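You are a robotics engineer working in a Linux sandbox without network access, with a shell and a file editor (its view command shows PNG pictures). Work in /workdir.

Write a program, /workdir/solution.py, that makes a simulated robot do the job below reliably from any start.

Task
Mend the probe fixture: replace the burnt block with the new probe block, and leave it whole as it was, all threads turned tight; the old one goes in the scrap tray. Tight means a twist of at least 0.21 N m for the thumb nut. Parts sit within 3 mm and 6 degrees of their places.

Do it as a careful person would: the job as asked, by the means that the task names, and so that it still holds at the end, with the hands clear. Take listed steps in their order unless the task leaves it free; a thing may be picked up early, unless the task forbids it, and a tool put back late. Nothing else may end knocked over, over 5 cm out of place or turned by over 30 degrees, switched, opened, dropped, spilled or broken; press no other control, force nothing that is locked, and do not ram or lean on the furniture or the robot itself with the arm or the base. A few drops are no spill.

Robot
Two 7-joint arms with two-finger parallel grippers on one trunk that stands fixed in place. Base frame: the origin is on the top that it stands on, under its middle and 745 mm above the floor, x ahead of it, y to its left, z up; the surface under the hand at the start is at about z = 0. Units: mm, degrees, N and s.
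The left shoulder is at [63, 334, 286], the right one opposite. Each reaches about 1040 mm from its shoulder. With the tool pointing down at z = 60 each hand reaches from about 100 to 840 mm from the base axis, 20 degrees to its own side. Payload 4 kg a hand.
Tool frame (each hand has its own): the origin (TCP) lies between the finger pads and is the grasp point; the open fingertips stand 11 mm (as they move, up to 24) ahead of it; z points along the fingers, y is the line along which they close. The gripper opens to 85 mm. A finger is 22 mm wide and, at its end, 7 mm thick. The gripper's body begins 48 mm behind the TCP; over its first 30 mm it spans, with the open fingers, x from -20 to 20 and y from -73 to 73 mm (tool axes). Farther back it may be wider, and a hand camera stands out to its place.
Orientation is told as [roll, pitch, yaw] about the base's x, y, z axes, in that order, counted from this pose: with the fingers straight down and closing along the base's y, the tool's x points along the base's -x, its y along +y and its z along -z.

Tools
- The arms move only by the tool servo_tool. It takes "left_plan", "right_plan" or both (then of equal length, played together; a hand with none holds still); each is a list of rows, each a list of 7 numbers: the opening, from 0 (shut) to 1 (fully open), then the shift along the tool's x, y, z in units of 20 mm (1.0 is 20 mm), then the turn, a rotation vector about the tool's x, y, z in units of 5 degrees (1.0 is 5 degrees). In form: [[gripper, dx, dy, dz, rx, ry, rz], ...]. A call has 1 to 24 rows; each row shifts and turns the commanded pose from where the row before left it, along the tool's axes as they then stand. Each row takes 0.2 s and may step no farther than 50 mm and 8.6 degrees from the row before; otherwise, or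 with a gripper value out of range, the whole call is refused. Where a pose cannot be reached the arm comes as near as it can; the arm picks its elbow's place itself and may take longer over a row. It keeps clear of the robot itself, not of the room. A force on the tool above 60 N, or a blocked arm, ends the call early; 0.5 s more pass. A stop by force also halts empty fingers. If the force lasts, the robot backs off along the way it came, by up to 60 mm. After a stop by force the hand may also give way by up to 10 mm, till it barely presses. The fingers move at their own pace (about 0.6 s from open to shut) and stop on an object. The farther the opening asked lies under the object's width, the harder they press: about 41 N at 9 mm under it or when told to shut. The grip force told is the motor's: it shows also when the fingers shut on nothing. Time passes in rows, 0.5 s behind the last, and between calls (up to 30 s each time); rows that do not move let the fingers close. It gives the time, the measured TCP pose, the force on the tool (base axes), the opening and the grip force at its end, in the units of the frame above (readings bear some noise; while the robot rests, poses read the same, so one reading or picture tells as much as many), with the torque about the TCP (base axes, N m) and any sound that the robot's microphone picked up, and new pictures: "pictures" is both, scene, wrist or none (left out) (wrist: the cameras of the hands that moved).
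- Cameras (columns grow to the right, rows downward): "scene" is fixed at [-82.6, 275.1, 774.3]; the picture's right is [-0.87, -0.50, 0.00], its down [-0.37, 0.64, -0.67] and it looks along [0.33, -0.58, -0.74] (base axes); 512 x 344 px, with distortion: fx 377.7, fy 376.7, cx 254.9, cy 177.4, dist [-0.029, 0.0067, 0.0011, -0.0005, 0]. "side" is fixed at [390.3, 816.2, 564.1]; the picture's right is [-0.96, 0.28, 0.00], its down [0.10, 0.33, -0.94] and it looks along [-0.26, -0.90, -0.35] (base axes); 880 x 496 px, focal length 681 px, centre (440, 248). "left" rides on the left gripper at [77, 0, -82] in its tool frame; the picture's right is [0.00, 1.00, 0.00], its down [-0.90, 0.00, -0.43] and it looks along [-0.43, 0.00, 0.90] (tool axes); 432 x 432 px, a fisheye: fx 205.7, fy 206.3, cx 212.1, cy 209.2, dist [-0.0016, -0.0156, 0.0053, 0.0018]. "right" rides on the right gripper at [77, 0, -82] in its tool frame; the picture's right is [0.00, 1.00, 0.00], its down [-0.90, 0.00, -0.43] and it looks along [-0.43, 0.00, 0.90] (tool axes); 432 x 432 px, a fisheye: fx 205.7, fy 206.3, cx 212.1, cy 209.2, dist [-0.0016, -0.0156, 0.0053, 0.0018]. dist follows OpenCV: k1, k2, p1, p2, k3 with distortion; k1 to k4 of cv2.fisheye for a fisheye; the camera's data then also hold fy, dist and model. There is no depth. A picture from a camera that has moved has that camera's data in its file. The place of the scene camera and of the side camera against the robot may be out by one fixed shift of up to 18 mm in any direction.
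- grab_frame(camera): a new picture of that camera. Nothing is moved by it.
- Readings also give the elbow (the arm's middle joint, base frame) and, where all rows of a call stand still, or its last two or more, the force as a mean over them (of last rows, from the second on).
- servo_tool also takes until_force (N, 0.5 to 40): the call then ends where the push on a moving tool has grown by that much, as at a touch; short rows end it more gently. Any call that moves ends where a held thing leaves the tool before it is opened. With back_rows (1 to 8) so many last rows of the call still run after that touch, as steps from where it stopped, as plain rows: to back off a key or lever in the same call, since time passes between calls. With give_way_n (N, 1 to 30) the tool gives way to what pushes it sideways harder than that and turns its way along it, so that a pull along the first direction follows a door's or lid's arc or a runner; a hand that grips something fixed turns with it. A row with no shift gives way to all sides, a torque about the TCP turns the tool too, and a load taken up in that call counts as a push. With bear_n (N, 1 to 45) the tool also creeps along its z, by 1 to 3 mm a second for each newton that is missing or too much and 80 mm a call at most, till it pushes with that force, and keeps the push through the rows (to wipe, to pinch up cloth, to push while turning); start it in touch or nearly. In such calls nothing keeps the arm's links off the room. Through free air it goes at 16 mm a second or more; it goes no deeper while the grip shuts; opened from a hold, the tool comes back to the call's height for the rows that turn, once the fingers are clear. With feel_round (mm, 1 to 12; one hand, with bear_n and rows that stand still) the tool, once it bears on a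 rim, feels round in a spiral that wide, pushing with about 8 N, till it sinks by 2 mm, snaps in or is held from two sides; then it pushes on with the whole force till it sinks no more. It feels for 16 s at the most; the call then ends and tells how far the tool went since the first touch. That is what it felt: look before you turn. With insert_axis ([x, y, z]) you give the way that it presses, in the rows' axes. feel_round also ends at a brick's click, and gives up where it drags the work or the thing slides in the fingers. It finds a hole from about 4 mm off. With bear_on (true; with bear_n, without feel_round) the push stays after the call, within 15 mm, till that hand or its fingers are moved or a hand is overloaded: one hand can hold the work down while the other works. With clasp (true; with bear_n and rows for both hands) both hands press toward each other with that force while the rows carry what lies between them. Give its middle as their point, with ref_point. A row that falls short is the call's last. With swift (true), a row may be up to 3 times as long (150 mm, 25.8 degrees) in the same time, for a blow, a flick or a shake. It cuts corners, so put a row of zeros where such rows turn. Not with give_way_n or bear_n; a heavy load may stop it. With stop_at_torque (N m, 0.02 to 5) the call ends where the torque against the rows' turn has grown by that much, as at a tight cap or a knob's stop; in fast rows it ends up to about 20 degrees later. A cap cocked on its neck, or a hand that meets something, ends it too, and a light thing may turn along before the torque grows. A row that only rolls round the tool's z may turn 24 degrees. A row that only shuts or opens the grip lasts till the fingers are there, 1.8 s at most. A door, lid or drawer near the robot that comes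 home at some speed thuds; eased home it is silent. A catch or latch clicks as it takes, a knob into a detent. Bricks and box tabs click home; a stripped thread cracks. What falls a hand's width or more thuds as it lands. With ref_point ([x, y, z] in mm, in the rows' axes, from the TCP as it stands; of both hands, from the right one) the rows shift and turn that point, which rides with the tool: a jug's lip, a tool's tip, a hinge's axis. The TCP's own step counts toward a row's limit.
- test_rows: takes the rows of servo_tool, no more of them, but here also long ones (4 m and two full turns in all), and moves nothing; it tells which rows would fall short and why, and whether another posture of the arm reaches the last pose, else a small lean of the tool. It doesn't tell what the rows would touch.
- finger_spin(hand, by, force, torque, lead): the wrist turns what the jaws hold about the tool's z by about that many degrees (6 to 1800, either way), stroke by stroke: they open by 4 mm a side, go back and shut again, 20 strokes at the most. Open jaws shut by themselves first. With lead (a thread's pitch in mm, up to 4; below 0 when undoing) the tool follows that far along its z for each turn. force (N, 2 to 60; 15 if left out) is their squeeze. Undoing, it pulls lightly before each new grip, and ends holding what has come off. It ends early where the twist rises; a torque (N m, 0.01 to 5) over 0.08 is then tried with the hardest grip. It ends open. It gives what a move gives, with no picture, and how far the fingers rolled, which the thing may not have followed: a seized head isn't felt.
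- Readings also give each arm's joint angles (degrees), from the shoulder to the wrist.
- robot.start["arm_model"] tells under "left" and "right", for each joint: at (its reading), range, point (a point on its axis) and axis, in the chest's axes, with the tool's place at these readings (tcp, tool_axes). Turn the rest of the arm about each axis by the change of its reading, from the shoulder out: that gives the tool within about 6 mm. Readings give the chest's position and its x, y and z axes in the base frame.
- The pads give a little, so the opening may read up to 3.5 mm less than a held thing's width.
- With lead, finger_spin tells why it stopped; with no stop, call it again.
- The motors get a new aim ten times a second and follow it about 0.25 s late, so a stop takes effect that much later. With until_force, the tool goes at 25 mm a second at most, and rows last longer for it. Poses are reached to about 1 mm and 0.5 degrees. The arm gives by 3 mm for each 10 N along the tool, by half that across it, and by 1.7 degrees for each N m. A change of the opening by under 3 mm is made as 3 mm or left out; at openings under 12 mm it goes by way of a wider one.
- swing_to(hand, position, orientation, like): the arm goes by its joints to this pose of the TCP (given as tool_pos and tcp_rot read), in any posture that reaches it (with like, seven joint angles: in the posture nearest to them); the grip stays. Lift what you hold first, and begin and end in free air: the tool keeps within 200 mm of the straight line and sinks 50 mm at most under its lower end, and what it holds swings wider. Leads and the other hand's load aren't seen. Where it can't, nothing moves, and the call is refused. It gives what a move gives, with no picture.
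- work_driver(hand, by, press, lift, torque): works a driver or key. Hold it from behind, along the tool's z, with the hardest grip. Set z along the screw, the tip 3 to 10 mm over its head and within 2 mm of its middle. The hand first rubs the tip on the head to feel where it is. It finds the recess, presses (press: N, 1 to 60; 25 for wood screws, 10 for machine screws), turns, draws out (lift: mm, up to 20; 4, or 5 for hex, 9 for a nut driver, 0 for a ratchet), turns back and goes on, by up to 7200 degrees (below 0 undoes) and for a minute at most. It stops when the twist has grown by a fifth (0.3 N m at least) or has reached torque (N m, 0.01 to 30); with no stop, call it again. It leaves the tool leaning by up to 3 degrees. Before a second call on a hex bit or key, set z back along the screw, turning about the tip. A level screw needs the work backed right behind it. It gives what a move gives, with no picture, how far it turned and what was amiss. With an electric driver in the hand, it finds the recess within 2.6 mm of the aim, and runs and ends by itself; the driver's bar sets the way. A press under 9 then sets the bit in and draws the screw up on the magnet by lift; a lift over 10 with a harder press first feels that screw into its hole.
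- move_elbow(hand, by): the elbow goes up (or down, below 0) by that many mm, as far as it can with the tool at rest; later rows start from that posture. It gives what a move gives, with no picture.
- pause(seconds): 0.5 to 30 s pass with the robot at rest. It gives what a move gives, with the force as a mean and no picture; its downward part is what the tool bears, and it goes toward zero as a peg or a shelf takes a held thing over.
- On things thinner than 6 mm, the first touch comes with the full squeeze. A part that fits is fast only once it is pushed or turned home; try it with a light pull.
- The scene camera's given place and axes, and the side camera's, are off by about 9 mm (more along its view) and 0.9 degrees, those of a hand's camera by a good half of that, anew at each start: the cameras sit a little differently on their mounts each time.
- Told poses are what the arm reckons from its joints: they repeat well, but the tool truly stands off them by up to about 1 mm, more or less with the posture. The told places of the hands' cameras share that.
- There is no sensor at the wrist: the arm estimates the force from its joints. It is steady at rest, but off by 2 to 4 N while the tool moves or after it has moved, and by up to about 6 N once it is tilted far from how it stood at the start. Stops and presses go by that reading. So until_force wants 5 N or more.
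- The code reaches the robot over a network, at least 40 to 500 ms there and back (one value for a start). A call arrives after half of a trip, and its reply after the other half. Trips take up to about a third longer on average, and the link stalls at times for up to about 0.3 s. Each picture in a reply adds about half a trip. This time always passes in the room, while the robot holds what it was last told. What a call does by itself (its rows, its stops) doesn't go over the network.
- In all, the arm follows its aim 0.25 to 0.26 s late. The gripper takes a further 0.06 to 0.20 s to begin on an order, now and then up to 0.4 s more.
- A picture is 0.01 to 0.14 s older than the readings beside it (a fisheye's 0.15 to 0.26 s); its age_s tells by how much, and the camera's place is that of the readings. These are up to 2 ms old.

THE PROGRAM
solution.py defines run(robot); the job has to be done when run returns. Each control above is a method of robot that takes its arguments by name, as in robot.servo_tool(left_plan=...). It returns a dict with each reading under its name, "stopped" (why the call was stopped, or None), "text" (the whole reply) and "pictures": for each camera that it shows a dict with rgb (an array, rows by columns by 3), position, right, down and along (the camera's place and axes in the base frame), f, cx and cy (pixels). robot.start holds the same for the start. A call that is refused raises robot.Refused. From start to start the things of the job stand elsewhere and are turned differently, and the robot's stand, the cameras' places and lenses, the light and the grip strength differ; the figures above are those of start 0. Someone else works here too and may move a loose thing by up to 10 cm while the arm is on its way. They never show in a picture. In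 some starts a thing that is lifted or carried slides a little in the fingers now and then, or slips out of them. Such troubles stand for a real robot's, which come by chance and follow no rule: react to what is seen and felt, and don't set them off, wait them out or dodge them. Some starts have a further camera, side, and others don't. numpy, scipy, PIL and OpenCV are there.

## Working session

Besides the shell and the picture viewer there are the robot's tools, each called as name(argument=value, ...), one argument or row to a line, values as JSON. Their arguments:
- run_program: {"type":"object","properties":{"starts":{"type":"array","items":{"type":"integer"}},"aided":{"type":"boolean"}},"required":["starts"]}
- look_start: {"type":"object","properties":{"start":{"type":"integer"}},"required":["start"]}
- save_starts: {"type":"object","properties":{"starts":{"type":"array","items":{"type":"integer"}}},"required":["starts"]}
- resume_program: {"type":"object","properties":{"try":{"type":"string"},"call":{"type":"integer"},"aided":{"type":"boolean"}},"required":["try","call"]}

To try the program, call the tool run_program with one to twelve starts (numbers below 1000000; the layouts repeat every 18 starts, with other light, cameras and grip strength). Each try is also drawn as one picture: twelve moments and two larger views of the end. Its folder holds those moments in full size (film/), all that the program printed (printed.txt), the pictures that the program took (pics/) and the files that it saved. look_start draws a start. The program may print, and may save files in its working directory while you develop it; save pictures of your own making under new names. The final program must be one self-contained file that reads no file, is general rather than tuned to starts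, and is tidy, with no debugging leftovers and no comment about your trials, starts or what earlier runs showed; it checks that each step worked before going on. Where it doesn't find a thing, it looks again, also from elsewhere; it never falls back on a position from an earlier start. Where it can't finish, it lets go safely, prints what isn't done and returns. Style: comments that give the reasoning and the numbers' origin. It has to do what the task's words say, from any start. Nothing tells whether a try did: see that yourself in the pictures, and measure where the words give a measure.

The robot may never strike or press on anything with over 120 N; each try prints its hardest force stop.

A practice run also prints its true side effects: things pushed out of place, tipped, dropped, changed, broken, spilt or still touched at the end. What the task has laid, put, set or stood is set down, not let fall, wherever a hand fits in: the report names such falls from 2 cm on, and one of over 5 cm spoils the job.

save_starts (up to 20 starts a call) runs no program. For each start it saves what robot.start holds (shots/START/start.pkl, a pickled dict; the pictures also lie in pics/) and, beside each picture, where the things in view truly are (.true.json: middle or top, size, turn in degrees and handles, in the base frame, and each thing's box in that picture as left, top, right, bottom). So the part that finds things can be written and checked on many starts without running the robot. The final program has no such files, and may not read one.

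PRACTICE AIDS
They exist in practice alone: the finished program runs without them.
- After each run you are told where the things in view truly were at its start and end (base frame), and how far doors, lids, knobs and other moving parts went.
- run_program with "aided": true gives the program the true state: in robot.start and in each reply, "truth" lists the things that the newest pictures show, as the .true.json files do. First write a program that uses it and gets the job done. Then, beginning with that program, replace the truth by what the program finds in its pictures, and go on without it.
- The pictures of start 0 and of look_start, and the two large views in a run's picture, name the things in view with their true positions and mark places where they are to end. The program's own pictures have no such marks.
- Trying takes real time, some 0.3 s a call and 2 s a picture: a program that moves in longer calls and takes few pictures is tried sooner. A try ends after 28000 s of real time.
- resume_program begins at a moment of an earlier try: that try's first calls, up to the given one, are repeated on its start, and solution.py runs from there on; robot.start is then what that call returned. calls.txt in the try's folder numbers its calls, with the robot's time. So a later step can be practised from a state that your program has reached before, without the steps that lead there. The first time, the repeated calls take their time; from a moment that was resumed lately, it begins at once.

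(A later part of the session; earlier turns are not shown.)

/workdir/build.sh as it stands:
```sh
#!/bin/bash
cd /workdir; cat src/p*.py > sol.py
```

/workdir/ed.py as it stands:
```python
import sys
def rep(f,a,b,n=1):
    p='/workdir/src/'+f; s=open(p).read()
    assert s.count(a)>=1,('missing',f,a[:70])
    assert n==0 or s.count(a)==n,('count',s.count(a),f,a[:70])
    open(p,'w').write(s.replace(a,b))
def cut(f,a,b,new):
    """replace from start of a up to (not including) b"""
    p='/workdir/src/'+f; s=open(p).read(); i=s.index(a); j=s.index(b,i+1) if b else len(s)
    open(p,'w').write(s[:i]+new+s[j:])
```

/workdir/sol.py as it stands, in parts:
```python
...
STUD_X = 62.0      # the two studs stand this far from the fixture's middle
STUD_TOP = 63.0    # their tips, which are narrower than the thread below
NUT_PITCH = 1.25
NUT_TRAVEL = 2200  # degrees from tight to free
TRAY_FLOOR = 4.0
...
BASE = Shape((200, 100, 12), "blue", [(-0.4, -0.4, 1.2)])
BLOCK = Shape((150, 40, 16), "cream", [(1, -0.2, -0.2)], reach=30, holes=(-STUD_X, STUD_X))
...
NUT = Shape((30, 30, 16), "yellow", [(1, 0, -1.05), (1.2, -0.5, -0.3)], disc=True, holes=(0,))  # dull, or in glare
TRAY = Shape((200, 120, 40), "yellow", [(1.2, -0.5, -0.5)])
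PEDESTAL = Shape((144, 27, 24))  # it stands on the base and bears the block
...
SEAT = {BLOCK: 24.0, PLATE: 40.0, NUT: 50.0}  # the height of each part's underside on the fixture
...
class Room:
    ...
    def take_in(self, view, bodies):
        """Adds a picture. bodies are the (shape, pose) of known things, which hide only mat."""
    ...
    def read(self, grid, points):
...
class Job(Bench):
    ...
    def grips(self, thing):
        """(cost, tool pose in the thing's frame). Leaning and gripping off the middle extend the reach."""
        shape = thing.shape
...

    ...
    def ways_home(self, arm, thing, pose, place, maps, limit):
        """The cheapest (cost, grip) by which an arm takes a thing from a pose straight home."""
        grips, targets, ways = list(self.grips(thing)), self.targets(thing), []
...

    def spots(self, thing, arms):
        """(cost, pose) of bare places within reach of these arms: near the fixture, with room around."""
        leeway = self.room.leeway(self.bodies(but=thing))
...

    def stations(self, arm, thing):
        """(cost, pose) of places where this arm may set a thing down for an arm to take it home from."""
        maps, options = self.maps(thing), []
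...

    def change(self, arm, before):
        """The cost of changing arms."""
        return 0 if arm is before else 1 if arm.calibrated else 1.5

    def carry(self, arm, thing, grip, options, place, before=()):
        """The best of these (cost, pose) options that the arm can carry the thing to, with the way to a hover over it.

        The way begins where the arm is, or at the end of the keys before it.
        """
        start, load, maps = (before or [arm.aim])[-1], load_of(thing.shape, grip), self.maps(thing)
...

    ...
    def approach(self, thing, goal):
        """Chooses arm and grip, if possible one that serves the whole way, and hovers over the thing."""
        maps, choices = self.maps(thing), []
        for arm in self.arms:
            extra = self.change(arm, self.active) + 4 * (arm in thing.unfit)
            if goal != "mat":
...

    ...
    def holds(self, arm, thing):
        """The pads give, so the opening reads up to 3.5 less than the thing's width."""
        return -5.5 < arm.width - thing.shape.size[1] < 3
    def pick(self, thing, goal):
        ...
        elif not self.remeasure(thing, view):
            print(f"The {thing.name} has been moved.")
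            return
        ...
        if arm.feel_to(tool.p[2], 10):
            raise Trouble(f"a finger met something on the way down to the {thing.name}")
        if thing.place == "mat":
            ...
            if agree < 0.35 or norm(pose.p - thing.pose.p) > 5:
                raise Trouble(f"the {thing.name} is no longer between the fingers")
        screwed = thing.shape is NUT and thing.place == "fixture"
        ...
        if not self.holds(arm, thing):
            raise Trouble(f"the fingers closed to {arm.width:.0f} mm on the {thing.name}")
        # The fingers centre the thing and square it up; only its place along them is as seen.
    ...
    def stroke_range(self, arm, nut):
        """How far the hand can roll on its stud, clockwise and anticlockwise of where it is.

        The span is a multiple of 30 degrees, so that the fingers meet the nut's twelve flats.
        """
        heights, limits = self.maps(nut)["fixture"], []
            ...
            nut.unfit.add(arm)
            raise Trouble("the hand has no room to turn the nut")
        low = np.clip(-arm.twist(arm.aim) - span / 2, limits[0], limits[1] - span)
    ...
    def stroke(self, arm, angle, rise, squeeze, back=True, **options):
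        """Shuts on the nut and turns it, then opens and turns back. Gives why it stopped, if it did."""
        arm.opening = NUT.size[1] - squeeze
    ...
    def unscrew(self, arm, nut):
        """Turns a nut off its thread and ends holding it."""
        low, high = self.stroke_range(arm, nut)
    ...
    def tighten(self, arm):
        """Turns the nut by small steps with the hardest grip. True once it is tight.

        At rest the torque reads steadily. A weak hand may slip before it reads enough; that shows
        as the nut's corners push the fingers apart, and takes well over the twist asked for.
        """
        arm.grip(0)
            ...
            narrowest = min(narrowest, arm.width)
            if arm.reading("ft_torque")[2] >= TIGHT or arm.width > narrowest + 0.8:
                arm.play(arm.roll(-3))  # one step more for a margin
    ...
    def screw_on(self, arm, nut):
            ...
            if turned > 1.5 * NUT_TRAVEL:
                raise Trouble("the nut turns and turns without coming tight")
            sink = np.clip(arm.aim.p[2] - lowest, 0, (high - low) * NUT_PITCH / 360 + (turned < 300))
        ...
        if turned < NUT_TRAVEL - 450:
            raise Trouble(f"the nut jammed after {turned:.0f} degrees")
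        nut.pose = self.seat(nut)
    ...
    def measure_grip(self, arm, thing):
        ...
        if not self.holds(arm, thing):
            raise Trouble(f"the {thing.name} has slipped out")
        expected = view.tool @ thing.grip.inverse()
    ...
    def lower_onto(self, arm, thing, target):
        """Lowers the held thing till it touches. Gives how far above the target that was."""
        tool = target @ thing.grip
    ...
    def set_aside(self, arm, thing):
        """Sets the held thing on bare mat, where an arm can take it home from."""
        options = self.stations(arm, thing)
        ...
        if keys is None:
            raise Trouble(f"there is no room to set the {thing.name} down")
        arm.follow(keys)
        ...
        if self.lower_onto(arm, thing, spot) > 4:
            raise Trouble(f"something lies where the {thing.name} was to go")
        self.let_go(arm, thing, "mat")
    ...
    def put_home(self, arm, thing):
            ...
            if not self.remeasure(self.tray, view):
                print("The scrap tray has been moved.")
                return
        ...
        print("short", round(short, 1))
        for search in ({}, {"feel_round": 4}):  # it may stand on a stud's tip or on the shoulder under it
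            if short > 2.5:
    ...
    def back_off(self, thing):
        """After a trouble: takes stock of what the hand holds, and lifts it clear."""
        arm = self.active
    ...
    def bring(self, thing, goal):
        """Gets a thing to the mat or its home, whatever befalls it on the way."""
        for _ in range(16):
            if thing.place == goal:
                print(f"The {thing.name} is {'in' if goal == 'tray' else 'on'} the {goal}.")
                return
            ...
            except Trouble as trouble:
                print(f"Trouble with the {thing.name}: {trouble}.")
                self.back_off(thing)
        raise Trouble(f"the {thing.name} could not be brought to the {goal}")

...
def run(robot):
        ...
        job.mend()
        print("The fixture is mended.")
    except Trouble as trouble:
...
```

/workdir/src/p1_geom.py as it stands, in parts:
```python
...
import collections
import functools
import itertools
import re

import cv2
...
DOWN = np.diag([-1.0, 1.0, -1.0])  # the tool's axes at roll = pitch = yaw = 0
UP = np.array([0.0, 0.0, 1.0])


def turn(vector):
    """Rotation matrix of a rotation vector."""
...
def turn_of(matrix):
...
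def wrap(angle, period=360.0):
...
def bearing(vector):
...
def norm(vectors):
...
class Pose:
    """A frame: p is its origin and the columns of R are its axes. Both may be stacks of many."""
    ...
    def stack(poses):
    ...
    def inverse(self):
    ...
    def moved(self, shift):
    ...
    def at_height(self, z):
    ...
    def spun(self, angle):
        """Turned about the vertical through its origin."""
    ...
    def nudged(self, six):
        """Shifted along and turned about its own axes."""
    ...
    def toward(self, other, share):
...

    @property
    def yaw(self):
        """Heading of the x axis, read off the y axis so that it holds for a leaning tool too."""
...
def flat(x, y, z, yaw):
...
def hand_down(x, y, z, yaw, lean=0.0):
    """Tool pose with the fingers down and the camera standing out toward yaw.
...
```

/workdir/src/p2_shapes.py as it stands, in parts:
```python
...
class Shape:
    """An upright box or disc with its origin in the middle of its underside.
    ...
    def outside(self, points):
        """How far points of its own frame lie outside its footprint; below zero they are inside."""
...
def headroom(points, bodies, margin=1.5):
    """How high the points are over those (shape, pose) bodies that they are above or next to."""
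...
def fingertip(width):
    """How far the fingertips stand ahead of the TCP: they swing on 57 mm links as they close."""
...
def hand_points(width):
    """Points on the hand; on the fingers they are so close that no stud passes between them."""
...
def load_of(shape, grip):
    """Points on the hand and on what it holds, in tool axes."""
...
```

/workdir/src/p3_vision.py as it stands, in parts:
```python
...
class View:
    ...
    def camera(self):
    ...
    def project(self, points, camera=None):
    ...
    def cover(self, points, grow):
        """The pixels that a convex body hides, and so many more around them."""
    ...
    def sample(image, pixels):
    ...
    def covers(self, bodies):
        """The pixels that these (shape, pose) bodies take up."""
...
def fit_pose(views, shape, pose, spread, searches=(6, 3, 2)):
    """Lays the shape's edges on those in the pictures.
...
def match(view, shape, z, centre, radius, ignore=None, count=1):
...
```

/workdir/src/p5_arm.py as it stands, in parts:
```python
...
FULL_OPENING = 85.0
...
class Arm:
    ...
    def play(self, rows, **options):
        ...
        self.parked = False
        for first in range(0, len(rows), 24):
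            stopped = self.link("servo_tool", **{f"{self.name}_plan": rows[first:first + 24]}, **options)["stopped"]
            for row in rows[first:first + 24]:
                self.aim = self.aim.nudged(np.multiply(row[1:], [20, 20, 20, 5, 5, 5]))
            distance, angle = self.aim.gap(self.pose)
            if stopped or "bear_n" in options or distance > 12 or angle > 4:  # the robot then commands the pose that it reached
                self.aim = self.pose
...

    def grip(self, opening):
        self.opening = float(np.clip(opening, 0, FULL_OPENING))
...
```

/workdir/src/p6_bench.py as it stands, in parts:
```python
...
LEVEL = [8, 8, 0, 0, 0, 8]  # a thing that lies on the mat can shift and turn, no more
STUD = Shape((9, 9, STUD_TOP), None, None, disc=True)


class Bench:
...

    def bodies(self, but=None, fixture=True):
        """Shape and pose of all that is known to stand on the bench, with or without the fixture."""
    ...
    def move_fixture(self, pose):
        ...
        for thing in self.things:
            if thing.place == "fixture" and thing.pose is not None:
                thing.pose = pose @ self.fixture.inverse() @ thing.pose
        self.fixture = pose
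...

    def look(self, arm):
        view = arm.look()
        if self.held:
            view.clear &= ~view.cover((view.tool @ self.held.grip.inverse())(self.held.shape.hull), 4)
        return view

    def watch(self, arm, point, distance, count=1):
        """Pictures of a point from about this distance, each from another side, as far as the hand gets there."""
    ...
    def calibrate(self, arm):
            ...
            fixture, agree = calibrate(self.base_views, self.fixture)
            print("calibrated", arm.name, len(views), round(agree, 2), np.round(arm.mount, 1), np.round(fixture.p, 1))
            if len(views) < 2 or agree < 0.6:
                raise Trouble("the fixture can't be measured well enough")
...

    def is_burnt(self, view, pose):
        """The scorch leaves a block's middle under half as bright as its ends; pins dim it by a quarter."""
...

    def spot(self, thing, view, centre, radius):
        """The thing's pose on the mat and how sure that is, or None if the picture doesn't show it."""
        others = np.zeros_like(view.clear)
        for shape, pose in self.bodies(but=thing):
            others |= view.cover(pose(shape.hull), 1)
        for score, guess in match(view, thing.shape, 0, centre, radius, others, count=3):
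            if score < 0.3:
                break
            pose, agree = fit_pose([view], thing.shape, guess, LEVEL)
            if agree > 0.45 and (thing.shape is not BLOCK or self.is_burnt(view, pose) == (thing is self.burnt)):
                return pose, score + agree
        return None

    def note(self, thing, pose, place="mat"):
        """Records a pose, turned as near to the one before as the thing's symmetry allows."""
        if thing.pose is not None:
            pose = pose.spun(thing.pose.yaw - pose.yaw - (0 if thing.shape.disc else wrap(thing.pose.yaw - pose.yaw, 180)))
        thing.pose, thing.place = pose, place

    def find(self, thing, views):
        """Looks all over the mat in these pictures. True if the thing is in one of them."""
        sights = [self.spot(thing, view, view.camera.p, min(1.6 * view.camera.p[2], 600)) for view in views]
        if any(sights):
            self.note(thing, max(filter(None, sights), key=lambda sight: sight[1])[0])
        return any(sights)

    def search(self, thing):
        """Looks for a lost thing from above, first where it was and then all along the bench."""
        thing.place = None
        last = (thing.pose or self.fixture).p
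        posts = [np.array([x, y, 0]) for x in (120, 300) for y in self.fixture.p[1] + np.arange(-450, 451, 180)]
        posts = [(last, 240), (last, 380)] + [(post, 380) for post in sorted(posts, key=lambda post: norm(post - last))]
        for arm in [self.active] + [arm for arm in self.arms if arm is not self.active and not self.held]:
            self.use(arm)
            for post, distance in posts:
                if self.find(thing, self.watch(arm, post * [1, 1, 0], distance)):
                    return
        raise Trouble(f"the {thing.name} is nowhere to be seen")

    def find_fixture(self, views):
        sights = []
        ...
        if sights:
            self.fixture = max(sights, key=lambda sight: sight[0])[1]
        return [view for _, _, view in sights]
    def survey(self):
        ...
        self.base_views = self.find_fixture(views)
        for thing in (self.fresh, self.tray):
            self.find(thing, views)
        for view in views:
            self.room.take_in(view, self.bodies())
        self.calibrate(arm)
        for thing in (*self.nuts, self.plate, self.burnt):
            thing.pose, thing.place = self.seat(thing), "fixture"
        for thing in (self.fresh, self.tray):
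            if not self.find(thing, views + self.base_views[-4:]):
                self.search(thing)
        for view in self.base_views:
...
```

```bash
cd /workdir; cat > /tmp/e2.py <<'E'
import sys; sys.path.insert(0,'/workdir')
from ed import *
rep('p5_arm.py','if stopped or "bear_n" in options or distance','if stopped or distance')
rep('p5_arm.py','''    def grip(self, opening):''','''    def press(self, **options):
        """Bears down with 8 N, as deep as that takes the tool."""
        self.play(self.still(4), bear_n=8, **options)
        self.aim = self.pose

    def grip(self, opening):''')
# ---------------- bench
rep('p6_bench.py','''STUD = Shape((9, 9, STUD_TOP), None, None, disc=True)
''','''FREE = [4, 4, 4, 3, 3, 4]   # one that has fallen may also lean and lie on something
''')
cut('p6_bench.py','    def bodies(self','    @property\n    def held','''    def bodies(self, but=None):
        """Shape and pose of all that is known to stand on the bench."""
        bodies = [(thing.shape, thing.pose) for thing in self.things if thing is not but and thing.place not in (None, "hand")]
        if self.fixture:
            bodies += [(BASE, self.fixture), (PEDESTAL, self.fixture)]
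            bodies += [(STUD, self.fixture @ Pose([x, 0, 0])) for x in (-STUD_X, STUD_X)]
        return bodies

''')
rep('p6_bench.py','''            if thing.place == "fixture" and thing.pose is not None:
''','''            if thing.place in ("fixture", "stud"):
''')
cut('p6_bench.py','    def look(self, arm):','    def watch(self','''    def look(self, arm):
        view = arm.look()
        if self.held:
            view.clear &= ~view.cover((view.tool @ self.held.grip.inverse())(self.held.shape.hull), 4)
        return view

''')
rep('p6_bench.py','''            print("calibrated", arm.name, len(views), round(agree, 2), np.round(arm.mount, 1), np.round(fixture.p, 1))
''','''            debug("calibrated", arm.name, len(views), round(agree, 2), np.round(arm.mount, 1), np.round(fixture.p, 1))
''')
cut('p6_bench.py','    def is_burnt(self','    def find_fixture','''    def spot(self, thing, view, centre, radius):
        """How sure the picture shows the thing on the mat near a centre, and its pose; None if it doesn't."""
        guesses = match(view, thing.shape, 0, centre, radius, view.covers(self.bodies(but=thing)), count=3)
        fits = [(score, *fit_pose([view], thing.shape, guess, LEVEL)) for score, guess in guesses if score > 0.3]
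        return max([(score + agree, pose) for score, pose, agree in fits if agree > 0.45], key=first, default=None)

    def note(self, thing, pose, place):
        """Records a pose, turned as near to the one before as the thing's symmetry allows."""
        if thing.pose is not None:
            turned = wrap(thing.pose.yaw - pose.yaw)
            pose = pose @ flat(0, 0, 0, turned if thing.shape.disc else turned - wrap(turned, 180))
        thing.pose, thing.place = pose, place

    def find(self, thing, views):
        """Looks all over the mat in these pictures. True if the thing is in one of them."""
        sights = [self.spot(thing, view, view.camera.p, min(1.6 * view.camera.p[2], 600)) for view in views]
        if any(sights):
            self.note(thing, max(filter(None, sights), key=first)[1], "mat")
        return any(sights)

    def gone(self, thing, view):
        """Whether the picture shows mat where the thing should be."""
        pixels = view.project(thing.pose(thing.shape.inner))
        seen = view.sample(~view.covers(self.bodies(but=thing)), pixels) > 0.9
        return seen.mean() > 0.4 and view.sample(view.classes["green"], pixels[seen]).mean() > 0.5

    def review(self, view):
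        """Keeps track of things that someone has moved, which is by 100 mm at most."""
        for thing in self.things:
            if thing.place == "mat" and norm(thing.pose.p - view.camera.p) < 450 and self.gone(thing, view):
                if sight := self.spot(thing, view, thing.pose.p, 140):
                    debug("review", thing.name, np.round(thing.pose.p), np.round(sight[1].p))
                    self.note(thing, sight[1], "mat")
        self.room.take_in(view, self.bodies())

    def remeasure(self, thing, view):
        """Measures a loose thing from close by. False if it isn't where it was."""
        before, astray = thing.pose, thing.place == "astray"
        pose, agree = fit_pose([view], thing.shape, before, [2, 2, 1, 1, 1, 2] if astray else LEVEL)
        debug("remeasure", thing.name, round(agree, 2), np.round(before.gap(pose), 1))
        if agree > 0.6:
            self.note(thing, pose, thing.place)
        elif astray and not self.gone(thing, view):  # its edges don't show against a pale part
            return True
        elif sight := self.spot(thing, view, before.p, 140):
            self.note(thing, sight[1], "mat")
        else:
            thing.place = None
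            return False
        distance, angle = before.gap(thing.pose)
        return distance < 14 and angle < 8

    def remeasure_fixture(self, view):
        """The arm errs by up to 1 mm with its posture, so the base is measured anew from each."""
        pose, agree = fit_pose([view], BASE, self.fixture, [1, 1, 0, 0, 0, 0.5], (3, 2))
        debug("fixture", round(agree, 2), np.round(self.fixture.gap(pose), 1))
        if agree > 0.5:
            self.move_fixture(pose)

    # -- Finding a part that has fallen

    def evidence(self, thing, view):
        """1 where a picture has the thing's colour and -1 where not; 0 at the hand and at others of that colour."""
        alike = view.covers([body for body in self.bodies(but=thing) if body[0].colour == thing.shape.colour])
        return np.float32(~alike) * np.where(view.classes[thing.shape.colour], 1, -1).astype(np.float32)

    def strangers(self, thing, view):
        """Middles of the patches in the thing's colour that are neither print nor a known thing, largest first."""
        pixels = view.project(self.room.cells + 15 * UP)
        patches = (view.sample(self.evidence(thing, view), pixels) > 0) & (self.room.fixed == 0)
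        labels, _ = ndimage.label(ndimage.binary_dilation(patches))
        areas = np.bincount(labels[patches], minlength=1) * self.room.CELL ** 2
        return [self.room.cells[patches & (labels == i)].mean(0) for i in np.argsort(-areas)[:3]
                if areas[i] > 0.2 * np.prod(thing.shape.size[:2])]

    def is_burnt(self, view, pose):
        """The scorch leaves a block's middle a third as bright as its ends, and grey; a shadow leaves it cream."""
        middle, ends = (np.median([view.sample(view.rgb[..., i], view.project(pose([[x, y, BLOCK.height] for x in xs for y in ys])))
                                   for i in (1, 2)], 1) for xs, ys in (((-20, -10, 0, 10, 20), (-11, 11)), ((-52, -45, 45, 52), (-15, 15))))
        return middle[0] / ends[0] - 1.5 * np.log(middle[1] / middle[0] / 0.78) < 0.5

    def examine(self, thing, views, centre):
        """Works out from several sides how the thing lies near a centre. False if it isn't there."""
        shape = thing.shape
        pose, filled = locate(views, [self.evidence(thing, view) for view in views], shape, centre)
        debug("locate", thing.name, np.round(pose.p, 1), round(pose.yaw), round(pose.tilt), round(filled, 2))
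        if shape.disc and 60 < pose.tilt < 120:  # on its rim it has no bright top to go by
            if filled > 0.6:
                self.note(thing, pose, "astray")
            return filled > 0.6
        if pose.tilt > 90:
            pose = pose @ Pose(shape.height * UP, turn([180, 0, 0]))
        pose, agree = fit_pose(views, shape, pose, FREE)
        debug("fitted", np.round(pose.p, 1), round(pose.yaw), round(pose.tilt, 1), round(agree, 2))
        if filled < 0.3 or agree < 0.45:
            return False
        if shape is BLOCK and (np.mean([self.is_burnt(view, pose) for view in views]) > 0.5) != (thing is self.burnt):
            return False
        self.note(thing, pose, "astray")
        level = flat(*pose.p[:2], 0, thing.pose.yaw)
        if pose.tilt < (10 if shape.disc else 3):
            off_seat, angle = self.seat(thing).gap(pose)
            if thing.home == "tray" and self.in_tray(pose):
                thing.place = "tray"
            elif pose.p[2] < 4:
                self.note(thing, fit_pose(views, shape, level, LEVEL)[0], "mat")
            elif not shape.disc and off_seat < 2.5 and abs(wrap(angle, 180)) < 3:
                self.note(thing, self.seat(thing), "fixture")
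        return True

    def in_tray(self, pose):
        return pose.p[2] < TRAY_FLOOR + 4 and TRAY.outside(self.tray.pose.inverse()(pose.p)) < 0

    def search(self, thing):
        """Looks for a lost thing from above, first where it was and then all along the bench."""
        thing.place, examined = None, []
        last = (thing.pose or self.fixture).p * [1, 1, 0]
        posts = [np.array([x, y, 0]) for x in (120, 300) for y in self.fixture.p[1] + np.arange(-450, 451, 180)]
        posts = [(last, 300)] + [(post, 380) for post in sorted([last, *posts], key=lambda post: norm(post - last))]
        for arm in [self.active] + [arm for arm in self.arms if arm is not self.active and not self.held]:
            self.use(arm)
            self.calibrate(arm)
            for view in itertools.chain.from_iterable(self.watch(arm, *post) for post in posts):
                if thing is self.tray or thing.pose is None:  # it can't have fallen
                    if self.find(thing, [view]):
                        return
                    continue
                for centre in self.strangers(thing, view):
                    if all(norm(centre - other) > 30 for other in examined):
                        views = self.watch(arm, centre, 240, 3)
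                        examined += [centre] * (len(views) == 3)
                        if views and self.examine(thing, views + [view] * (len(views) < 3), centre):
                            return
        raise Trouble(f"the {thing.name} is nowhere to be seen")

''')
rep('p6_bench.py','key=lambda sight: sight[0])[1]','key=first)[1]')
rep('p6_bench.py','''        for thing in (self.fresh, self.tray):
            self.find(thing, views)
''','''        for thing in (*self.nuts, self.plate, self.burnt):
            thing.pose, thing.place = self.seat(thing), "fixture"
        for thing in (self.fresh, self.tray):
            self.find(thing, views)
''')
rep('p6_bench.py','''        self.calibrate(arm)
        for thing in (*self.nuts, self.plate, self.burnt):
            thing.pose, thing.place = self.seat(thing), "fixture"
''','''        self.calibrate(arm)
''')
rep('p1_geom.py','''UP = np.array([0.0, 0.0, 1.0])
''','''UP = np.array([0.0, 0.0, 1.0])
first = operator.itemgetter(0)
debug = lambda *a: None
''')
rep('p1_geom.py','import re\n','import operator\nimport re\n')
rep('p5_arm.py','''        for first in range(0, len(rows), 24):
            stopped = self.link("servo_tool", **{f"{self.name}_plan": rows[first:first + 24]}, **options)["stopped"]
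            for row in rows[first:first + 24]:''','''        for batch in (rows[i:i + 24] for i in range(0, len(rows), 24)):
            stopped = self.link("servo_tool", **{f"{self.name}_plan": batch}, **options)["stopped"]
            for row in batch:''')
E
python /tmp/e2.py && cat > src/p7_job.py <<'E'


# ---------------------------------------------------------------------------------------------
# The job.

TIP_GAP = 2.2    # the fingertips stay this far above a part's underside; the arm is true to 1 mm
NUT_GAP = 4.5    # at a nut they stay higher, as the probe pins stand 4 out of the plate
SPARE = 22.0     # the fingers open so much wider than a part, or half that where room is short
TOUCH = 9.0      # N; the force reading is off by up to 4
SNUG, TIGHT = 0.35, 0.42  # N m; the torque reading is off by up to 0.19, so 0.21 is surely reached
LEAD = NUT_PITCH / 360


class Job(Bench):

    # -- Planning

    def grips(self, thing, upright=False):
        """(cost, tool pose in the thing's frame). Leaning and gripping off the middle extend the reach."""
        shape = thing.shape
        tip = fingertip(shape.size[1] - shape.disc)  # a nut is 1 mm less across its flats
        if shape.disc:
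            gap, leans, shifts = NUT_GAP, (0,) if upright else (0, 20, -20, -40), (0,)
        else:
            gap, leans, shifts = TIP_GAP, (0, 10, -10, 20, -20, 30, -30, -40), (0, 15, -15, 30, -30, 45, -45)
        lifts = (0, 2.5) if thing.place == "astray" else (0,)  # a shallower grip, to clear what it lies on
        for spin, lean, shift, lift in itertools.product(shape.symmetry, leans, shifts, lifts):
            sin, cos = np.sin(np.radians(lean)), np.cos(np.radians(lean))
            tool = hand_down(shift + 0.7 * tip * sin, 0, max(gap, TIP_GAP + 11 * abs(sin)) + lift + tip * cos, 0, lean)
            yield abs(lean) / 12 + abs(shift) / 12 + lift / 2, flat(0, 0, 0, spin) @ tool

    def targets(self, thing):
        """(cost, pose) of the ways in which a thing may be let go in its home."""
        if thing.home == "tray":  # a block has 19 to spare at each end and 34 at each side
            return [(abs(x) / 20 + abs(y) / 20, self.tray.pose @ flat(x, y, TRAY_FLOOR, spin))
                    for x in (0, 10, -10) for y in (0, 12, -12) for spin in (0, 180)]
        # The plate goes back the way round that it was, if that can be done.
        return [(4.0 * bool(spin and thing is self.plate), self.seat(thing).spun(spin)) for spin in thing.shape.symmetry]

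    def opening(self, thing, tool):
        """How wide the fingers may open around the thing in this pose; 0 if the hand has no room there."""
        width, bodies = thing.shape.size[1], self.bodies(but=thing)
        for spare in (SPARE, SPARE / 2):
            points = tool(np.vstack([hand_points(width), hand_points(width + spare)]))
            if (points[:, 2] >= self.room.read(self.room.fixed, points)).all() and headroom(points[points[:, 2] < 120], bodies) >= 0:
                return width + spare
        return 0

    def effort(self, arm, thing, tool):
        """The arm's strain in a pose and a cost for a tight spot; infinite if the hand can't stand there."""
        strain = arm.strain(tool)
        opening = strain < np.inf and self.opening(thing, tool)
        return strain + (thing.shape.size[1] + SPARE - opening) / 5 if opening else np.inf

    def ways_home(self, arm, thing, pose, limit):
        """The cheapest (cost, grip) by which an arm takes a thing from a pose straight home."""
        targets, ways = self.targets(thing), []
        for cost, grip in self.grips(thing, upright=True):
            if (strain := arm.strain(pose @ grip)) < np.inf:
                strains = arm.strain(Pose.stack([target @ grip for _, target in targets])) + [last for last, _ in targets]
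                ways += [(cost + strain + strains[i], cost + targets[i][0], grip, targets[i][1])
                         for i in np.argsort(strains)[:4] if strains[i] < np.inf]
        at_source, found = functools.cache(lambda grip: self.effort(arm, thing, pose @ grip)), {}
        for _, cost, grip, target in sorted(ways, key=first):
            if len(found) < limit and grip not in found and at_source(grip) < np.inf:
                if (effort := self.effort(arm, thing, target @ grip)) < np.inf:
                    found[grip] = cost + at_source(grip) + effort
        return [(cost, grip) for grip, cost in found.items()]

    def spots(self, thing, arms):
        """(cost, pose) of bare places within reach of these arms: near the fixture, with room around."""
        leeway = self.room.leeway(self.bodies(but=thing))
        middles = self.room.cells[::4, ::4].reshape(-1, 3)
        outward = middles - self.fixture.p
        cost = norm(outward) / 150 + np.maximum(130 - self.room.read(self.room.openness, middles), 0) / 40
        for arm in arms:
            stretch = np.abs(norm(middles[:, :2] - arm.shoulder[:2]) - 480) / 210
            cost += np.where(stretch < 1, 2 * stretch ** 4, np.inf)
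        for other in self.things:  # one shall not lie on the other's way to the fixture
            if other is not thing and other.place == "mat" and not (other.shape.disc and thing.shape.disc):
                way = other.pose.p - self.fixture.p
                apart = np.minimum(np.abs(wrap(bearing(outward) - bearing(way))), 90)
                cost += np.maximum(110 - np.minimum(norm(outward), norm(way)) * np.sin(np.radians(apart)), 0) / 110
        for stop in thing.stops:
            cost += 4 * (norm(middles - stop) < 70)
        middles, cost = middles[cost < np.inf], cost[cost < np.inf]
        half, options = thing.shape.half, []
        for yaw in [0] if thing.shape.disc else range(0, 180, 15):
            axis = flat(0, 0, 0, yaw)(np.linspace(-1, 1, 7)[:, None] * [half[0] - half[1], 0, 0])
            room = self.room.read(leeway, middles[:, None] + axis).min(1) - half[1]
            total = np.where(room > 12, cost + np.maximum(45 - room, 0) / 10, np.inf)
            for _ in range(12 if thing.shape.disc else 3):
                if len(total) and total.min() < np.inf:
                    best = np.argmin(total)
                    options.append((total[best], flat(*middles[best], yaw)))
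                    total[norm(middles - middles[best]) < 40] = np.inf
        return sorted(options, key=first)

    def stations(self, arm, thing):
        """(cost, pose) of places where this arm may set a thing down for an arm to take it home from."""
        options = []
        for taker in self.arms:
            for cost, spot in self.spots(thing, {arm, taker})[:12]:
                for onward, _ in self.ways_home(taker, thing, spot, 1):
                    total = cost + onward + self.change(taker, arm) + 4 * (taker in thing.unfit)
                    options += [(total, spot.spun(spin)) for spin in thing.shape.symmetry]
        return options

    def change(self, arm, before):
        """The cost of changing arms."""
        return 0 if arm is before else 1 if arm.calibrated else 1.5

    def carry(self, arm, thing, grip, options, before=()):
        """The best of these (cost, pose) options that the arm can carry the thing to, with the way to a hover over it.

        The way begins where the arm is, or at the end of the keys before it.
        """
        start, load, heights = (before or [arm.aim])[-1], load_of(thing.shape, grip), self.room.heights(self.bodies(but=thing))
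        costs = [cost + self.effort(arm, thing, pose @ grip) + abs(arm.twist(pose @ grip) - arm.twist(start)) / 300
                 for cost, pose in options]
        for index in [i for i in np.argsort(costs) if costs[i] < np.inf][:3 if before else 8]:
            pose = options[index][1]
            # Only from above its rim does the camera see all of the tray.
            hover = self.above(pose @ grip, load, heights, TRAY.height + 8 if self.in_tray(pose) else 25)
            if keys := Roadmap(arm, self.room, heights, load, start, hover).way(before, [pose @ grip]):
                return index, keys
        return None, None

    # -- Picking up

    def approach(self, thing, goal):
        """Chooses arm and grip, if possible one that serves the whole way, and hovers over the thing.

        Gives the grip, or None if no hand can take the thing anywhere.
        """
        choices, screwed = [], thing.place in ("fixture", "stud")
        for arm in self.arms:
            extra = self.change(arm, self.active) + 4 * (arm in thing.unfit)
            if goal != "mat":
                choices += [(cost + extra, arm, grip, True) for cost, grip in self.ways_home(arm, thing, thing.pose, 8)]
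            # Setting the thing down on the way is dear, but better than a poor grip.
            efforts = sorted(((cost + self.effort(arm, thing, thing.pose @ grip), grip)
                              for cost, grip in self.grips(thing, upright=screwed)), key=first)
            detour = (3 if thing.home == "fixture" else 6) + 3 * len(thing.stops) + extra
            choices += [(cost + detour, arm, grip, False) for cost, grip in efforts[:8] if cost < np.inf]
        stations = functools.cache(lambda arm: self.stations(arm, thing))
        for _, arm, grip, direct in sorted(choices, key=first):
            self.use(arm)
            self.calibrate(arm)
            tool = thing.pose @ grip
            arm.opening = self.opening(thing, tool)
            hover = self.above(tool, self.load(arm), self.room.heights(self.bodies()), max(thing.shape.reach + 8, 25))
            if keys := self.route(arm, hover, then=[tool]):
                lifted = self.above(tool, load_of(thing.shape, grip), self.room.heights(self.bodies(but=thing)))
                if self.carry(arm, thing, grip, self.targets(thing) if direct else stations(arm), [*keys, tool, lifted])[1]:
                    thing.direct = direct
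                    arm.follow(keys)
                    return grip
        return None

    def nudge(self, thing):
        """Pushes a thing with the shut fingers: a nut on its rim over, anything else out of a tight spot."""
        shape, bodies, on_rim = thing.shape, self.bodies(but=thing), thing.pose.tilt > 60
        middle, hull, leeway = thing.pose(shape.height / 2 * UP), thing.pose(shape.hull), self.room.leeway(bodies)
        if on_rim:  # pushed 7 above its middle it tips after 10 mm, and the fingers pass over it
            yaws, travel, z = bearing(thing.pose.R[:, 2]) + np.array([0, 180]), 22, middle[2] + 7
        else:
            yaws, travel, z = thing.pose.yaw + np.arange(0, 360, 30 if shape.disc else 90), 45, middle[2] - 2
        options = []
        for arm, yaw, side in itertools.product(self.arms, yaws, (90, -90, 0, 180)):
            way = turn([0, 0, yaw])[:, 0]
            behind = middle + way * (((hull - middle) @ way).min() - 18)  # the fingers end 11 from their middle
            start = hand_down(*behind[:2], z + fingertip(0), yaw + side)
            end = start.moved((travel + 8) * way)
            points = np.vstack([start(hand_points(0)), end(hand_points(0))])
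            if (points[:, 2] >= self.room.read(self.room.fixed, points)).all() and headroom(points, bodies) >= 0:
                blocked = headroom(hull + travel * way, bodies, -1) < -4
                gain = min(self.room.read(leeway, middle + 2 * travel * way), 60) / 20 + np.dot(way, middle - self.fixture.p) / 100
                options.append((arm.strain(start) + arm.strain(end) + self.change(arm, self.active) + 5 * blocked - gain, arm, start, end))
        for cost, arm, start, end in sorted(options, key=first)[:8]:
            if cost < np.inf:
                self.use(arm)
                arm.opening = 0
                if keys := self.route(arm, self.above(start, self.load(arm), self.room.heights(self.bodies())), then=[start, end]):
                    arm.follow(keys)
                    if not arm.feel_to(start, TOUCH):
                        arm.feel_to(end, TOUCH)
                        arm.feel_to(arm.aim.toward(start, 0.2), TOUCH)
                    thing.place = None
                    self.rise(arm)
                    return
        raise Trouble(f"no hand can get at the {thing.name}")

    def holds(self, arm, thing):
        """The pads give, so the opening reads up to 3.5 less than the thing's width."""
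        return -5.5 < arm.width - thing.shape.size[1] < 3

    def pick(self, thing, goal):
        grip = self.approach(thing, goal) if thing.pose.tilt < 60 else None
        on_fixture = thing.place in ("fixture", "stud")
        if grip is None and on_fixture:
            raise Trouble(f"no hand can take the {thing.name} off the fixture")
        if grip is None:
            return self.nudge(thing)
        arm, view = self.active, self.look(self.active)
        if on_fixture:
            self.remeasure_fixture(view)
        elif not self.remeasure(thing, view):
            print(f"The {thing.name} has been moved.")
            return
        self.review(view)
        tool = thing.pose @ grip
        arm.follow([tool.at_height(arm.aim.p[2])])
        if arm.feel_to(tool, TOUCH):
            thing.place = thing.place if on_fixture else None
            raise Trouble(f"a finger met something on the way down to the {thing.name}")
        if on_fixture and thing.shape is NUT:
            self.unscrew(arm, thing)
            grip = grip.spun(arm.pose.yaw - tool.yaw)
        else:
            if thing.place == "mat":
                pose, agree = fit_pose([self.look(arm)], thing.shape, thing.pose, LEVEL)
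                debug("between", round(agree, 2), np.round(pose.gap(thing.pose), 1))
                if agree < 0.35 or norm(pose.p - thing.pose.p) > 5:
                    raise Trouble(f"the {thing.name} is no longer between the fingers")
            arm.grip(thing.shape.size[1] - 12)  # 9 under the width gives the hardest squeeze
        if not self.holds(arm, thing):
            thing.place = thing.place if on_fixture else None
            raise Trouble(f"the fingers closed to {arm.width:.0f} mm on the {thing.name}")
        # The fingers centre the thing and square it up; only its place along them is as seen.
        held_at = thing.pose.inverse()(arm.pose.p)
        thing.grip = Pose(held_at - grip.R[:, 1] * np.dot(grip.R[:, 1], held_at), grip.R)
        self.lift(arm, thing)

    def lift(self, arm, thing):
        """Lifts the gripped thing to a hover, slowly as long as it may be on a stud or caught."""
        source, start, thing.place = thing.place, arm.aim, "hand"
        hover = self.above(start, self.load(arm), self.room.heights(self.bodies()))
        if source == "mat":
            thing.stops.append(thing.pose.p)
        elif arm.feel_to(hover.moved(-10 * UP), 15):
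            arm.feel_to(start, TOUCH)
            arm.grip(thing.shape.size[1] + SPARE / 2)
            threaded = thing.shape is NUT and norm(thing.pose.p - self.seat(thing).p) < 12
            thing.place = "stud" if threaded else source if source == "fixture" else None
            raise Trouble(f"the {thing.name} does not come free")
        arm.follow([hover])

    # -- Threads

    def stroke_range(self, arm, nut):
        """How far the hand can roll on its stud, clockwise and anticlockwise of where it is.

        The span is a multiple of 30 degrees, so that the fingers meet the nut's twelve flats.
        """
        limits = []
        for way in (-1, 1):
            angles = list(itertools.takewhile(
                lambda a: abs(arm.twist(arm.aim) + a) < 140 and self.effort(arm, nut, arm.aim.spun(a)) < np.inf,
                range(way * 10, way * 181, way * 10)))
            limits.append(next((a for a in angles[::-1] if arm.obstacle([arm.aim.spun(a / 2), arm.aim.spun(a)]) is None), 0))
        span = min((limits[1] - limits[0]) // 30 * 30, 180)
        if span < 60:
            nut.unfit.add(arm)
            raise Trouble("the hand has no room to turn the nut")
        low = np.clip(-arm.twist(arm.aim) - span / 2, limits[0], limits[1] - span)
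        return low, low + span

    def stroke(self, arm, angle, rise, squeeze, back=True, **options):
        """Shuts on the nut and turns it, then opens and turns back. Gives why it stopped, if it did."""
        arm.opening = NUT.size[1] - squeeze
        rows = arm.still() + arm.roll(angle, rise)
        if back:
            arm.opening = NUT.size[1] + SPARE / 2
            rows += arm.still() + arm.roll(-angle)
        return arm.play(rows, **options)

    def unscrew(self, arm, nut):
        """Turns a nut off its thread and ends holding it."""
        low, high = self.stroke_range(arm, nut)
        arm.play(arm.roll(low))
        nut.place, left = "stud", max(NUT_TRAVEL - (nut.pose.p[2] - SEAT[NUT]) / LEAD, 0)
        # Most of a turn too many does no harm, as the free nut spins on the stud's tip.
        count = int(np.ceil((left + 250) / (high - low)))
        for i in range(count):
            rise = LEAD * np.clip(left - i * (high - low), 0, high - low)
            stopped = self.stroke(arm, high - low, rise, 14, back=i < count - 1)
            if stopped:
                raise Trouble(stopped)
            nut.pose = nut.pose.moved(rise * UP)

    def tighten(self, arm):
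        """Turns the nut by small steps with the hardest grip. True once it is tight.

        At rest the torque reads steadily. A weak hand may slip before it reads enough; that shows
        as the nut's corners push the fingers apart, and takes well over the twist asked for.
        """
        arm.grip(0)
        narrowest = arm.width
        for _ in range(15):
            arm.play(arm.roll(-3))
            narrowest = min(narrowest, arm.width)
            if arm.reading("ft_torque")[2] >= TIGHT or arm.width > narrowest + 0.8:
                arm.play(arm.roll(-3))  # one step more for a margin
                debug("tight", arm.reading("ft_torque")[2], arm.width - narrowest)
                return True
        return False

    def screw_on(self, arm, nut):
        """Turns the nut, which rests on its stud's tip, down and tight."""
        lowest = SEAT[NUT] + NUT_GAP + fingertip(NUT.size[1] - 1)
        centre = hand_down(*nut.pose.p[:2], lowest + NUT_TRAVEL * LEAD, arm.aim.yaw)
        arm.follow([centre])
        low, high = self.stroke_range(arm, nut)
        arm.play(arm.roll(high))
        turned, tight = 0, False
        while not tight:
            if turned > 1.5 * NUT_TRAVEL:
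                raise Trouble("the nut turns and turns without coming tight")
            # At first the hand sinks 1 mm more than the thread, to press the nut into its start.
            sink = np.clip(arm.aim.p[2] - lowest, 0, (high - low) * LEAD + (turned < 300))
            stopped = self.stroke(arm, low - high, -sink, 7, stop_at_torque=SNUG)
            if stopped and "torque" not in stopped:
                raise Trouble(stopped)
            angle = (centre.yaw + high - arm.pose.yaw + 20) % 360 - 20
            turned += angle if stopped else high - low
            nut.pose = self.seat(nut).moved(max(NUT_TRAVEL - turned, 0) * LEAD * UP)
            if stopped or turned > NUT_TRAVEL + 200:
                if stopped:  # a stop may also be the reading's noise; back by whole flats, and try it
                    arm.grip(NUT.size[1] + SPARE / 2)
                    arm.play(arm.roll(angle // 30 * 30))
                tight = self.tighten(arm)
                debug("turned", turned, tight)
                arm.grip(NUT.size[1] + SPARE / 2)
                if not tight:
                    turned += 45
                    arm.follow(arm.arc(arm.aim, centre.spun(high).at_height(max(arm.aim.p[2], lowest))))
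        if turned < NUT_TRAVEL - 450:
            raise Trouble(f"the nut jammed after {turned:.0f} degrees")
        nut.pose, nut.place = self.seat(nut), "fixture"

    # -- Putting down

    def measure_grip(self, arm, thing):
        """Measures how the thing sits in the fingers, where it may have slid and tipped.

        Gives the picture without the thing, and whether the measure is sure.
        """
        view = arm.look()
        if not self.holds(arm, thing):
            raise Trouble(f"the {thing.name} has slipped out")
        spread = [4, 1, 2, 0, 3, 0] if thing.shape.disc else [6, 1.5, 3, 1, 5, 1.5]
        # The fingers let it shift between them and turn about the line along which they close.
        upright = Pose(view.tool.p, view.tool.R @ thing.grip.R.T) @ flat(0, 0, 0, thing.grip.yaw * thing.shape.disc)
        fits = []
        for shift, drop, tip in itertools.product((0, 8, -8), (0, 5), (0, 9, -9)):
            slid = view.tool.nudged([shift, 0, drop, 0, tip, 0]) @ thing.grip.inverse()
            fits.append(fit_pose([view], thing.shape, Pose(slid.p, slid.R @ view.tool.R.T.dot(view.tool.R) @ flat(0, 0, 0, thing.grip.yaw * thing.shape.disc).R), spread)[::-1])
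            if fits[-1][0] > 0.75:
                break
        agree, pose = max(fits, key=first)
        pose = pose @ flat(0, 0, 0, -thing.grip.yaw * thing.shape.disc)
        change = (view.tool @ thing.grip.inverse()).inverse() @ pose
        debug("grip", thing.name, np.round(change.p, 1), np.round(turn_of(change.R), 1), round(agree, 2), len(fits))
        if agree > 0.5:
            thing.grip = pose.inverse() @ view.tool
        view.clear &= ~view.cover((view.tool @ thing.grip.inverse())(thing.shape.hull), 4)
        return view, agree > 0.5

    def underside(self, arm, thing):
        return (arm.pose @ thing.grip.inverse()).p[2]

    def let_go(self, arm, thing, pose, place):
        arm.grip(self.opening(thing, arm.aim) or thing.shape.size[1] + SPARE / 2)
        thing.pose, thing.place = pose, place

    def rise(self, arm, least=25):
        """Lifts the hand clear. While a part is lost that is higher than it can lean on the fixture."""
        if any(thing.place is None for thing in self.things):
            least = max(least, 125 - arm.aim.p[2])
        arm.follow([self.above(arm.aim, self.load(arm), self.room.heights(self.bodies()), least)])

    def lower_onto(self, arm, thing, target):
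        """Lowers the held thing till it touches. Gives how far above the target that was."""
        tool = target @ thing.grip
        hover = self.above(tool, self.load(arm), self.room.heights(self.bodies()), 10)
        arm.follow([tool.at_height(max(hover.p[2], arm.aim.p[2]))])
        arm.feel_to(tool.moved(-5 * UP), TOUCH)
        return self.underside(arm, thing) - target.p[2]

    def set_aside(self, arm, thing):
        """Sets the held thing on bare mat, where an arm can take it home from."""
        options = self.stations(arm, thing)
        index, keys = self.carry(arm, thing, thing.grip, options)
        if keys is None:
            raise Trouble(f"there is no room to set the {thing.name} down")
        arm.follow(keys)
        spot = options[index][1]
        view, sure = self.measure_grip(arm, thing)
        self.review(view)
        if headroom(spot(thing.shape.hull), self.bodies(), 5) < 0 or self.lower_onto(arm, thing, spot) > (4 if sure else 15):
            thing.stops.append(spot.p)
            raise Trouble(f"something lies where the {thing.name} was to go")
        self.let_go(arm, thing, spot, "mat")
        self.rise(arm)
        self.remeasure(thing, self.look(arm))

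    def put_home(self, arm, thing):
        index, keys = self.carry(arm, thing, thing.grip, self.targets(thing))
        if keys is None:
            thing.direct = False
            return
        arm.follow(keys)
        view, sure = self.measure_grip(arm, thing)
        if thing.home == "fixture":
            self.remeasure_fixture(view)
        elif not self.remeasure(self.tray, view):
            print("The scrap tray has been moved.")
            return
        target = self.targets(thing)[index][1]
        if not sure or self.effort(arm, thing, target @ thing.grip) == np.inf:
            thing.direct = False
            raise Trouble(f"the {thing.name} has slid in the fingers and is gripped anew")
        if thing.shape is NUT:
            target = target.moved(NUT_TRAVEL * LEAD * UP)
        short = self.lower_onto(arm, thing, target)
        debug("short", round(short, 1))
        for options in ({}, {"feel_round": 4}):  # it may stand on a stud's tip or on the shoulder under it
            if short > 2.5 and thing.home == "fixture":
                arm.press(**options)
                arm.feel_to(arm.aim.moved(-3 * UP), 5)  # a stop at a touch also takes back what is left of the spiral
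                short = self.underside(arm, thing) - target.p[2]
                debug("felt", round(short, 1))
        if short > (2.5 if thing.home == "fixture" else 6):
            raise Trouble(f"the {thing.name} does not go all the way down")
        self.let_go(arm, thing, target, "stud" if thing.shape is NUT else thing.home)
        if thing.shape is NUT:
            self.screw_on(arm, thing)
        self.rise(arm)
        pose, agree = fit_pose([self.look(arm)], thing.shape, thing.pose, [2, 2, 2, 1, 1, 2])
        debug("check", thing.name, np.round((thing.pose.inverse() @ pose).p, 1), np.round(thing.pose.gap(pose), 1), round(agree, 2))
        if thing.shape is not NUT and (agree < 0.4 or norm(pose.p - thing.pose.p) > 5):
            thing.place = None
            raise Trouble(f"the {thing.name} is not seen where it was put")

    # -- The whole

    def back_off(self, thing):
        """After a trouble: takes stock of what the hand holds, and lifts it clear."""
        arm = self.active
        if thing.place == "hand" and not self.holds(arm, thing):
            thing.pose, thing.place = arm.pose @ thing.grip.inverse(), None
        if thing.place != "hand":
            arm.grip(max(arm.opening, thing.shape.size[1] + SPARE / 2))
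        self.rise(arm, least=0)

    def bring(self, thing, goal):
        """Gets a thing to the mat or its home, whatever befalls it on the way."""
        troubles = []
        for _ in range(30):
            if thing.place == goal:
                print(f"The {thing.name} is {'in' if goal == 'tray' else 'on'} the {goal}.")
                return
            try:
                if troubles and troubles[-1]:
                    self.back_off(thing)
                    troubles.append(None)
                elif goal == "tray" and self.tray.place is None:
                    self.search(self.tray)
                elif thing.place is None:
                    self.search(thing)
                elif thing.place != "hand":
                    self.pick(thing, goal)
                elif thing.direct:
                    self.put_home(self.active, thing)
                else:
                    self.set_aside(self.active, thing)
            except Trouble as trouble:
                print(f"Trouble with the {thing.name}: {trouble}.")
                troubles.append(str(trouble))
                if troubles.count(str(trouble)) == 4:
                    break
        raise Trouble(f"the {thing.name} could not be brought to the {goal}")

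    def mend(self):
        self.survey()
        for thing in (*self.nuts, self.plate):
            self.bring(thing, "mat")
        for thing in (self.burnt, self.fresh, self.plate, *self.nuts):
            self.bring(thing, thing.home)

    def finish(self):
        """Leaves the hand empty and clear. A part that is still held is set down, if need be right below."""
        arm, thing = self.active, self.held
        if thing:
            with contextlib.suppress(Trouble):
                self.set_aside(arm, thing)
        with contextlib.suppress(Trouble):
            if self.held:
                arm.feel_to(arm.aim.at_height(0), TOUCH)
                self.let_go(arm, thing, arm.pose @ thing.grip.inverse(), "astray")
            if arm:
                arm.grip(FULL_OPENING if arm.aim.p[2] > 120 else max(arm.opening, arm.width + 6))
                self.rise(arm)
                self.retire(arm)


def run(robot):
    job = Job(robot)
    try:
        job.mend()
    except Trouble as trouble:
        print(f"Giving up: {trouble}.")
    job.finish()
    undone = [thing for thing in job.things if thing.home and thing.place != thing.home]
    for thing in undone:
        print(f"Not done: the {thing.name} is not {'tight on' if thing.shape is NUT else 'in its place in'} the {thing.home}.")
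    if not undone:
        print("The fixture is mended.")
E
python - <<'E'
import sys; sys.path.insert(0,'/workdir')
from ed import *
rep('p1_geom.py','import functools\n','import contextlib\nimport functools\n')
E
./build.sh && python -c "import sol"
```

```text
(no output)
```

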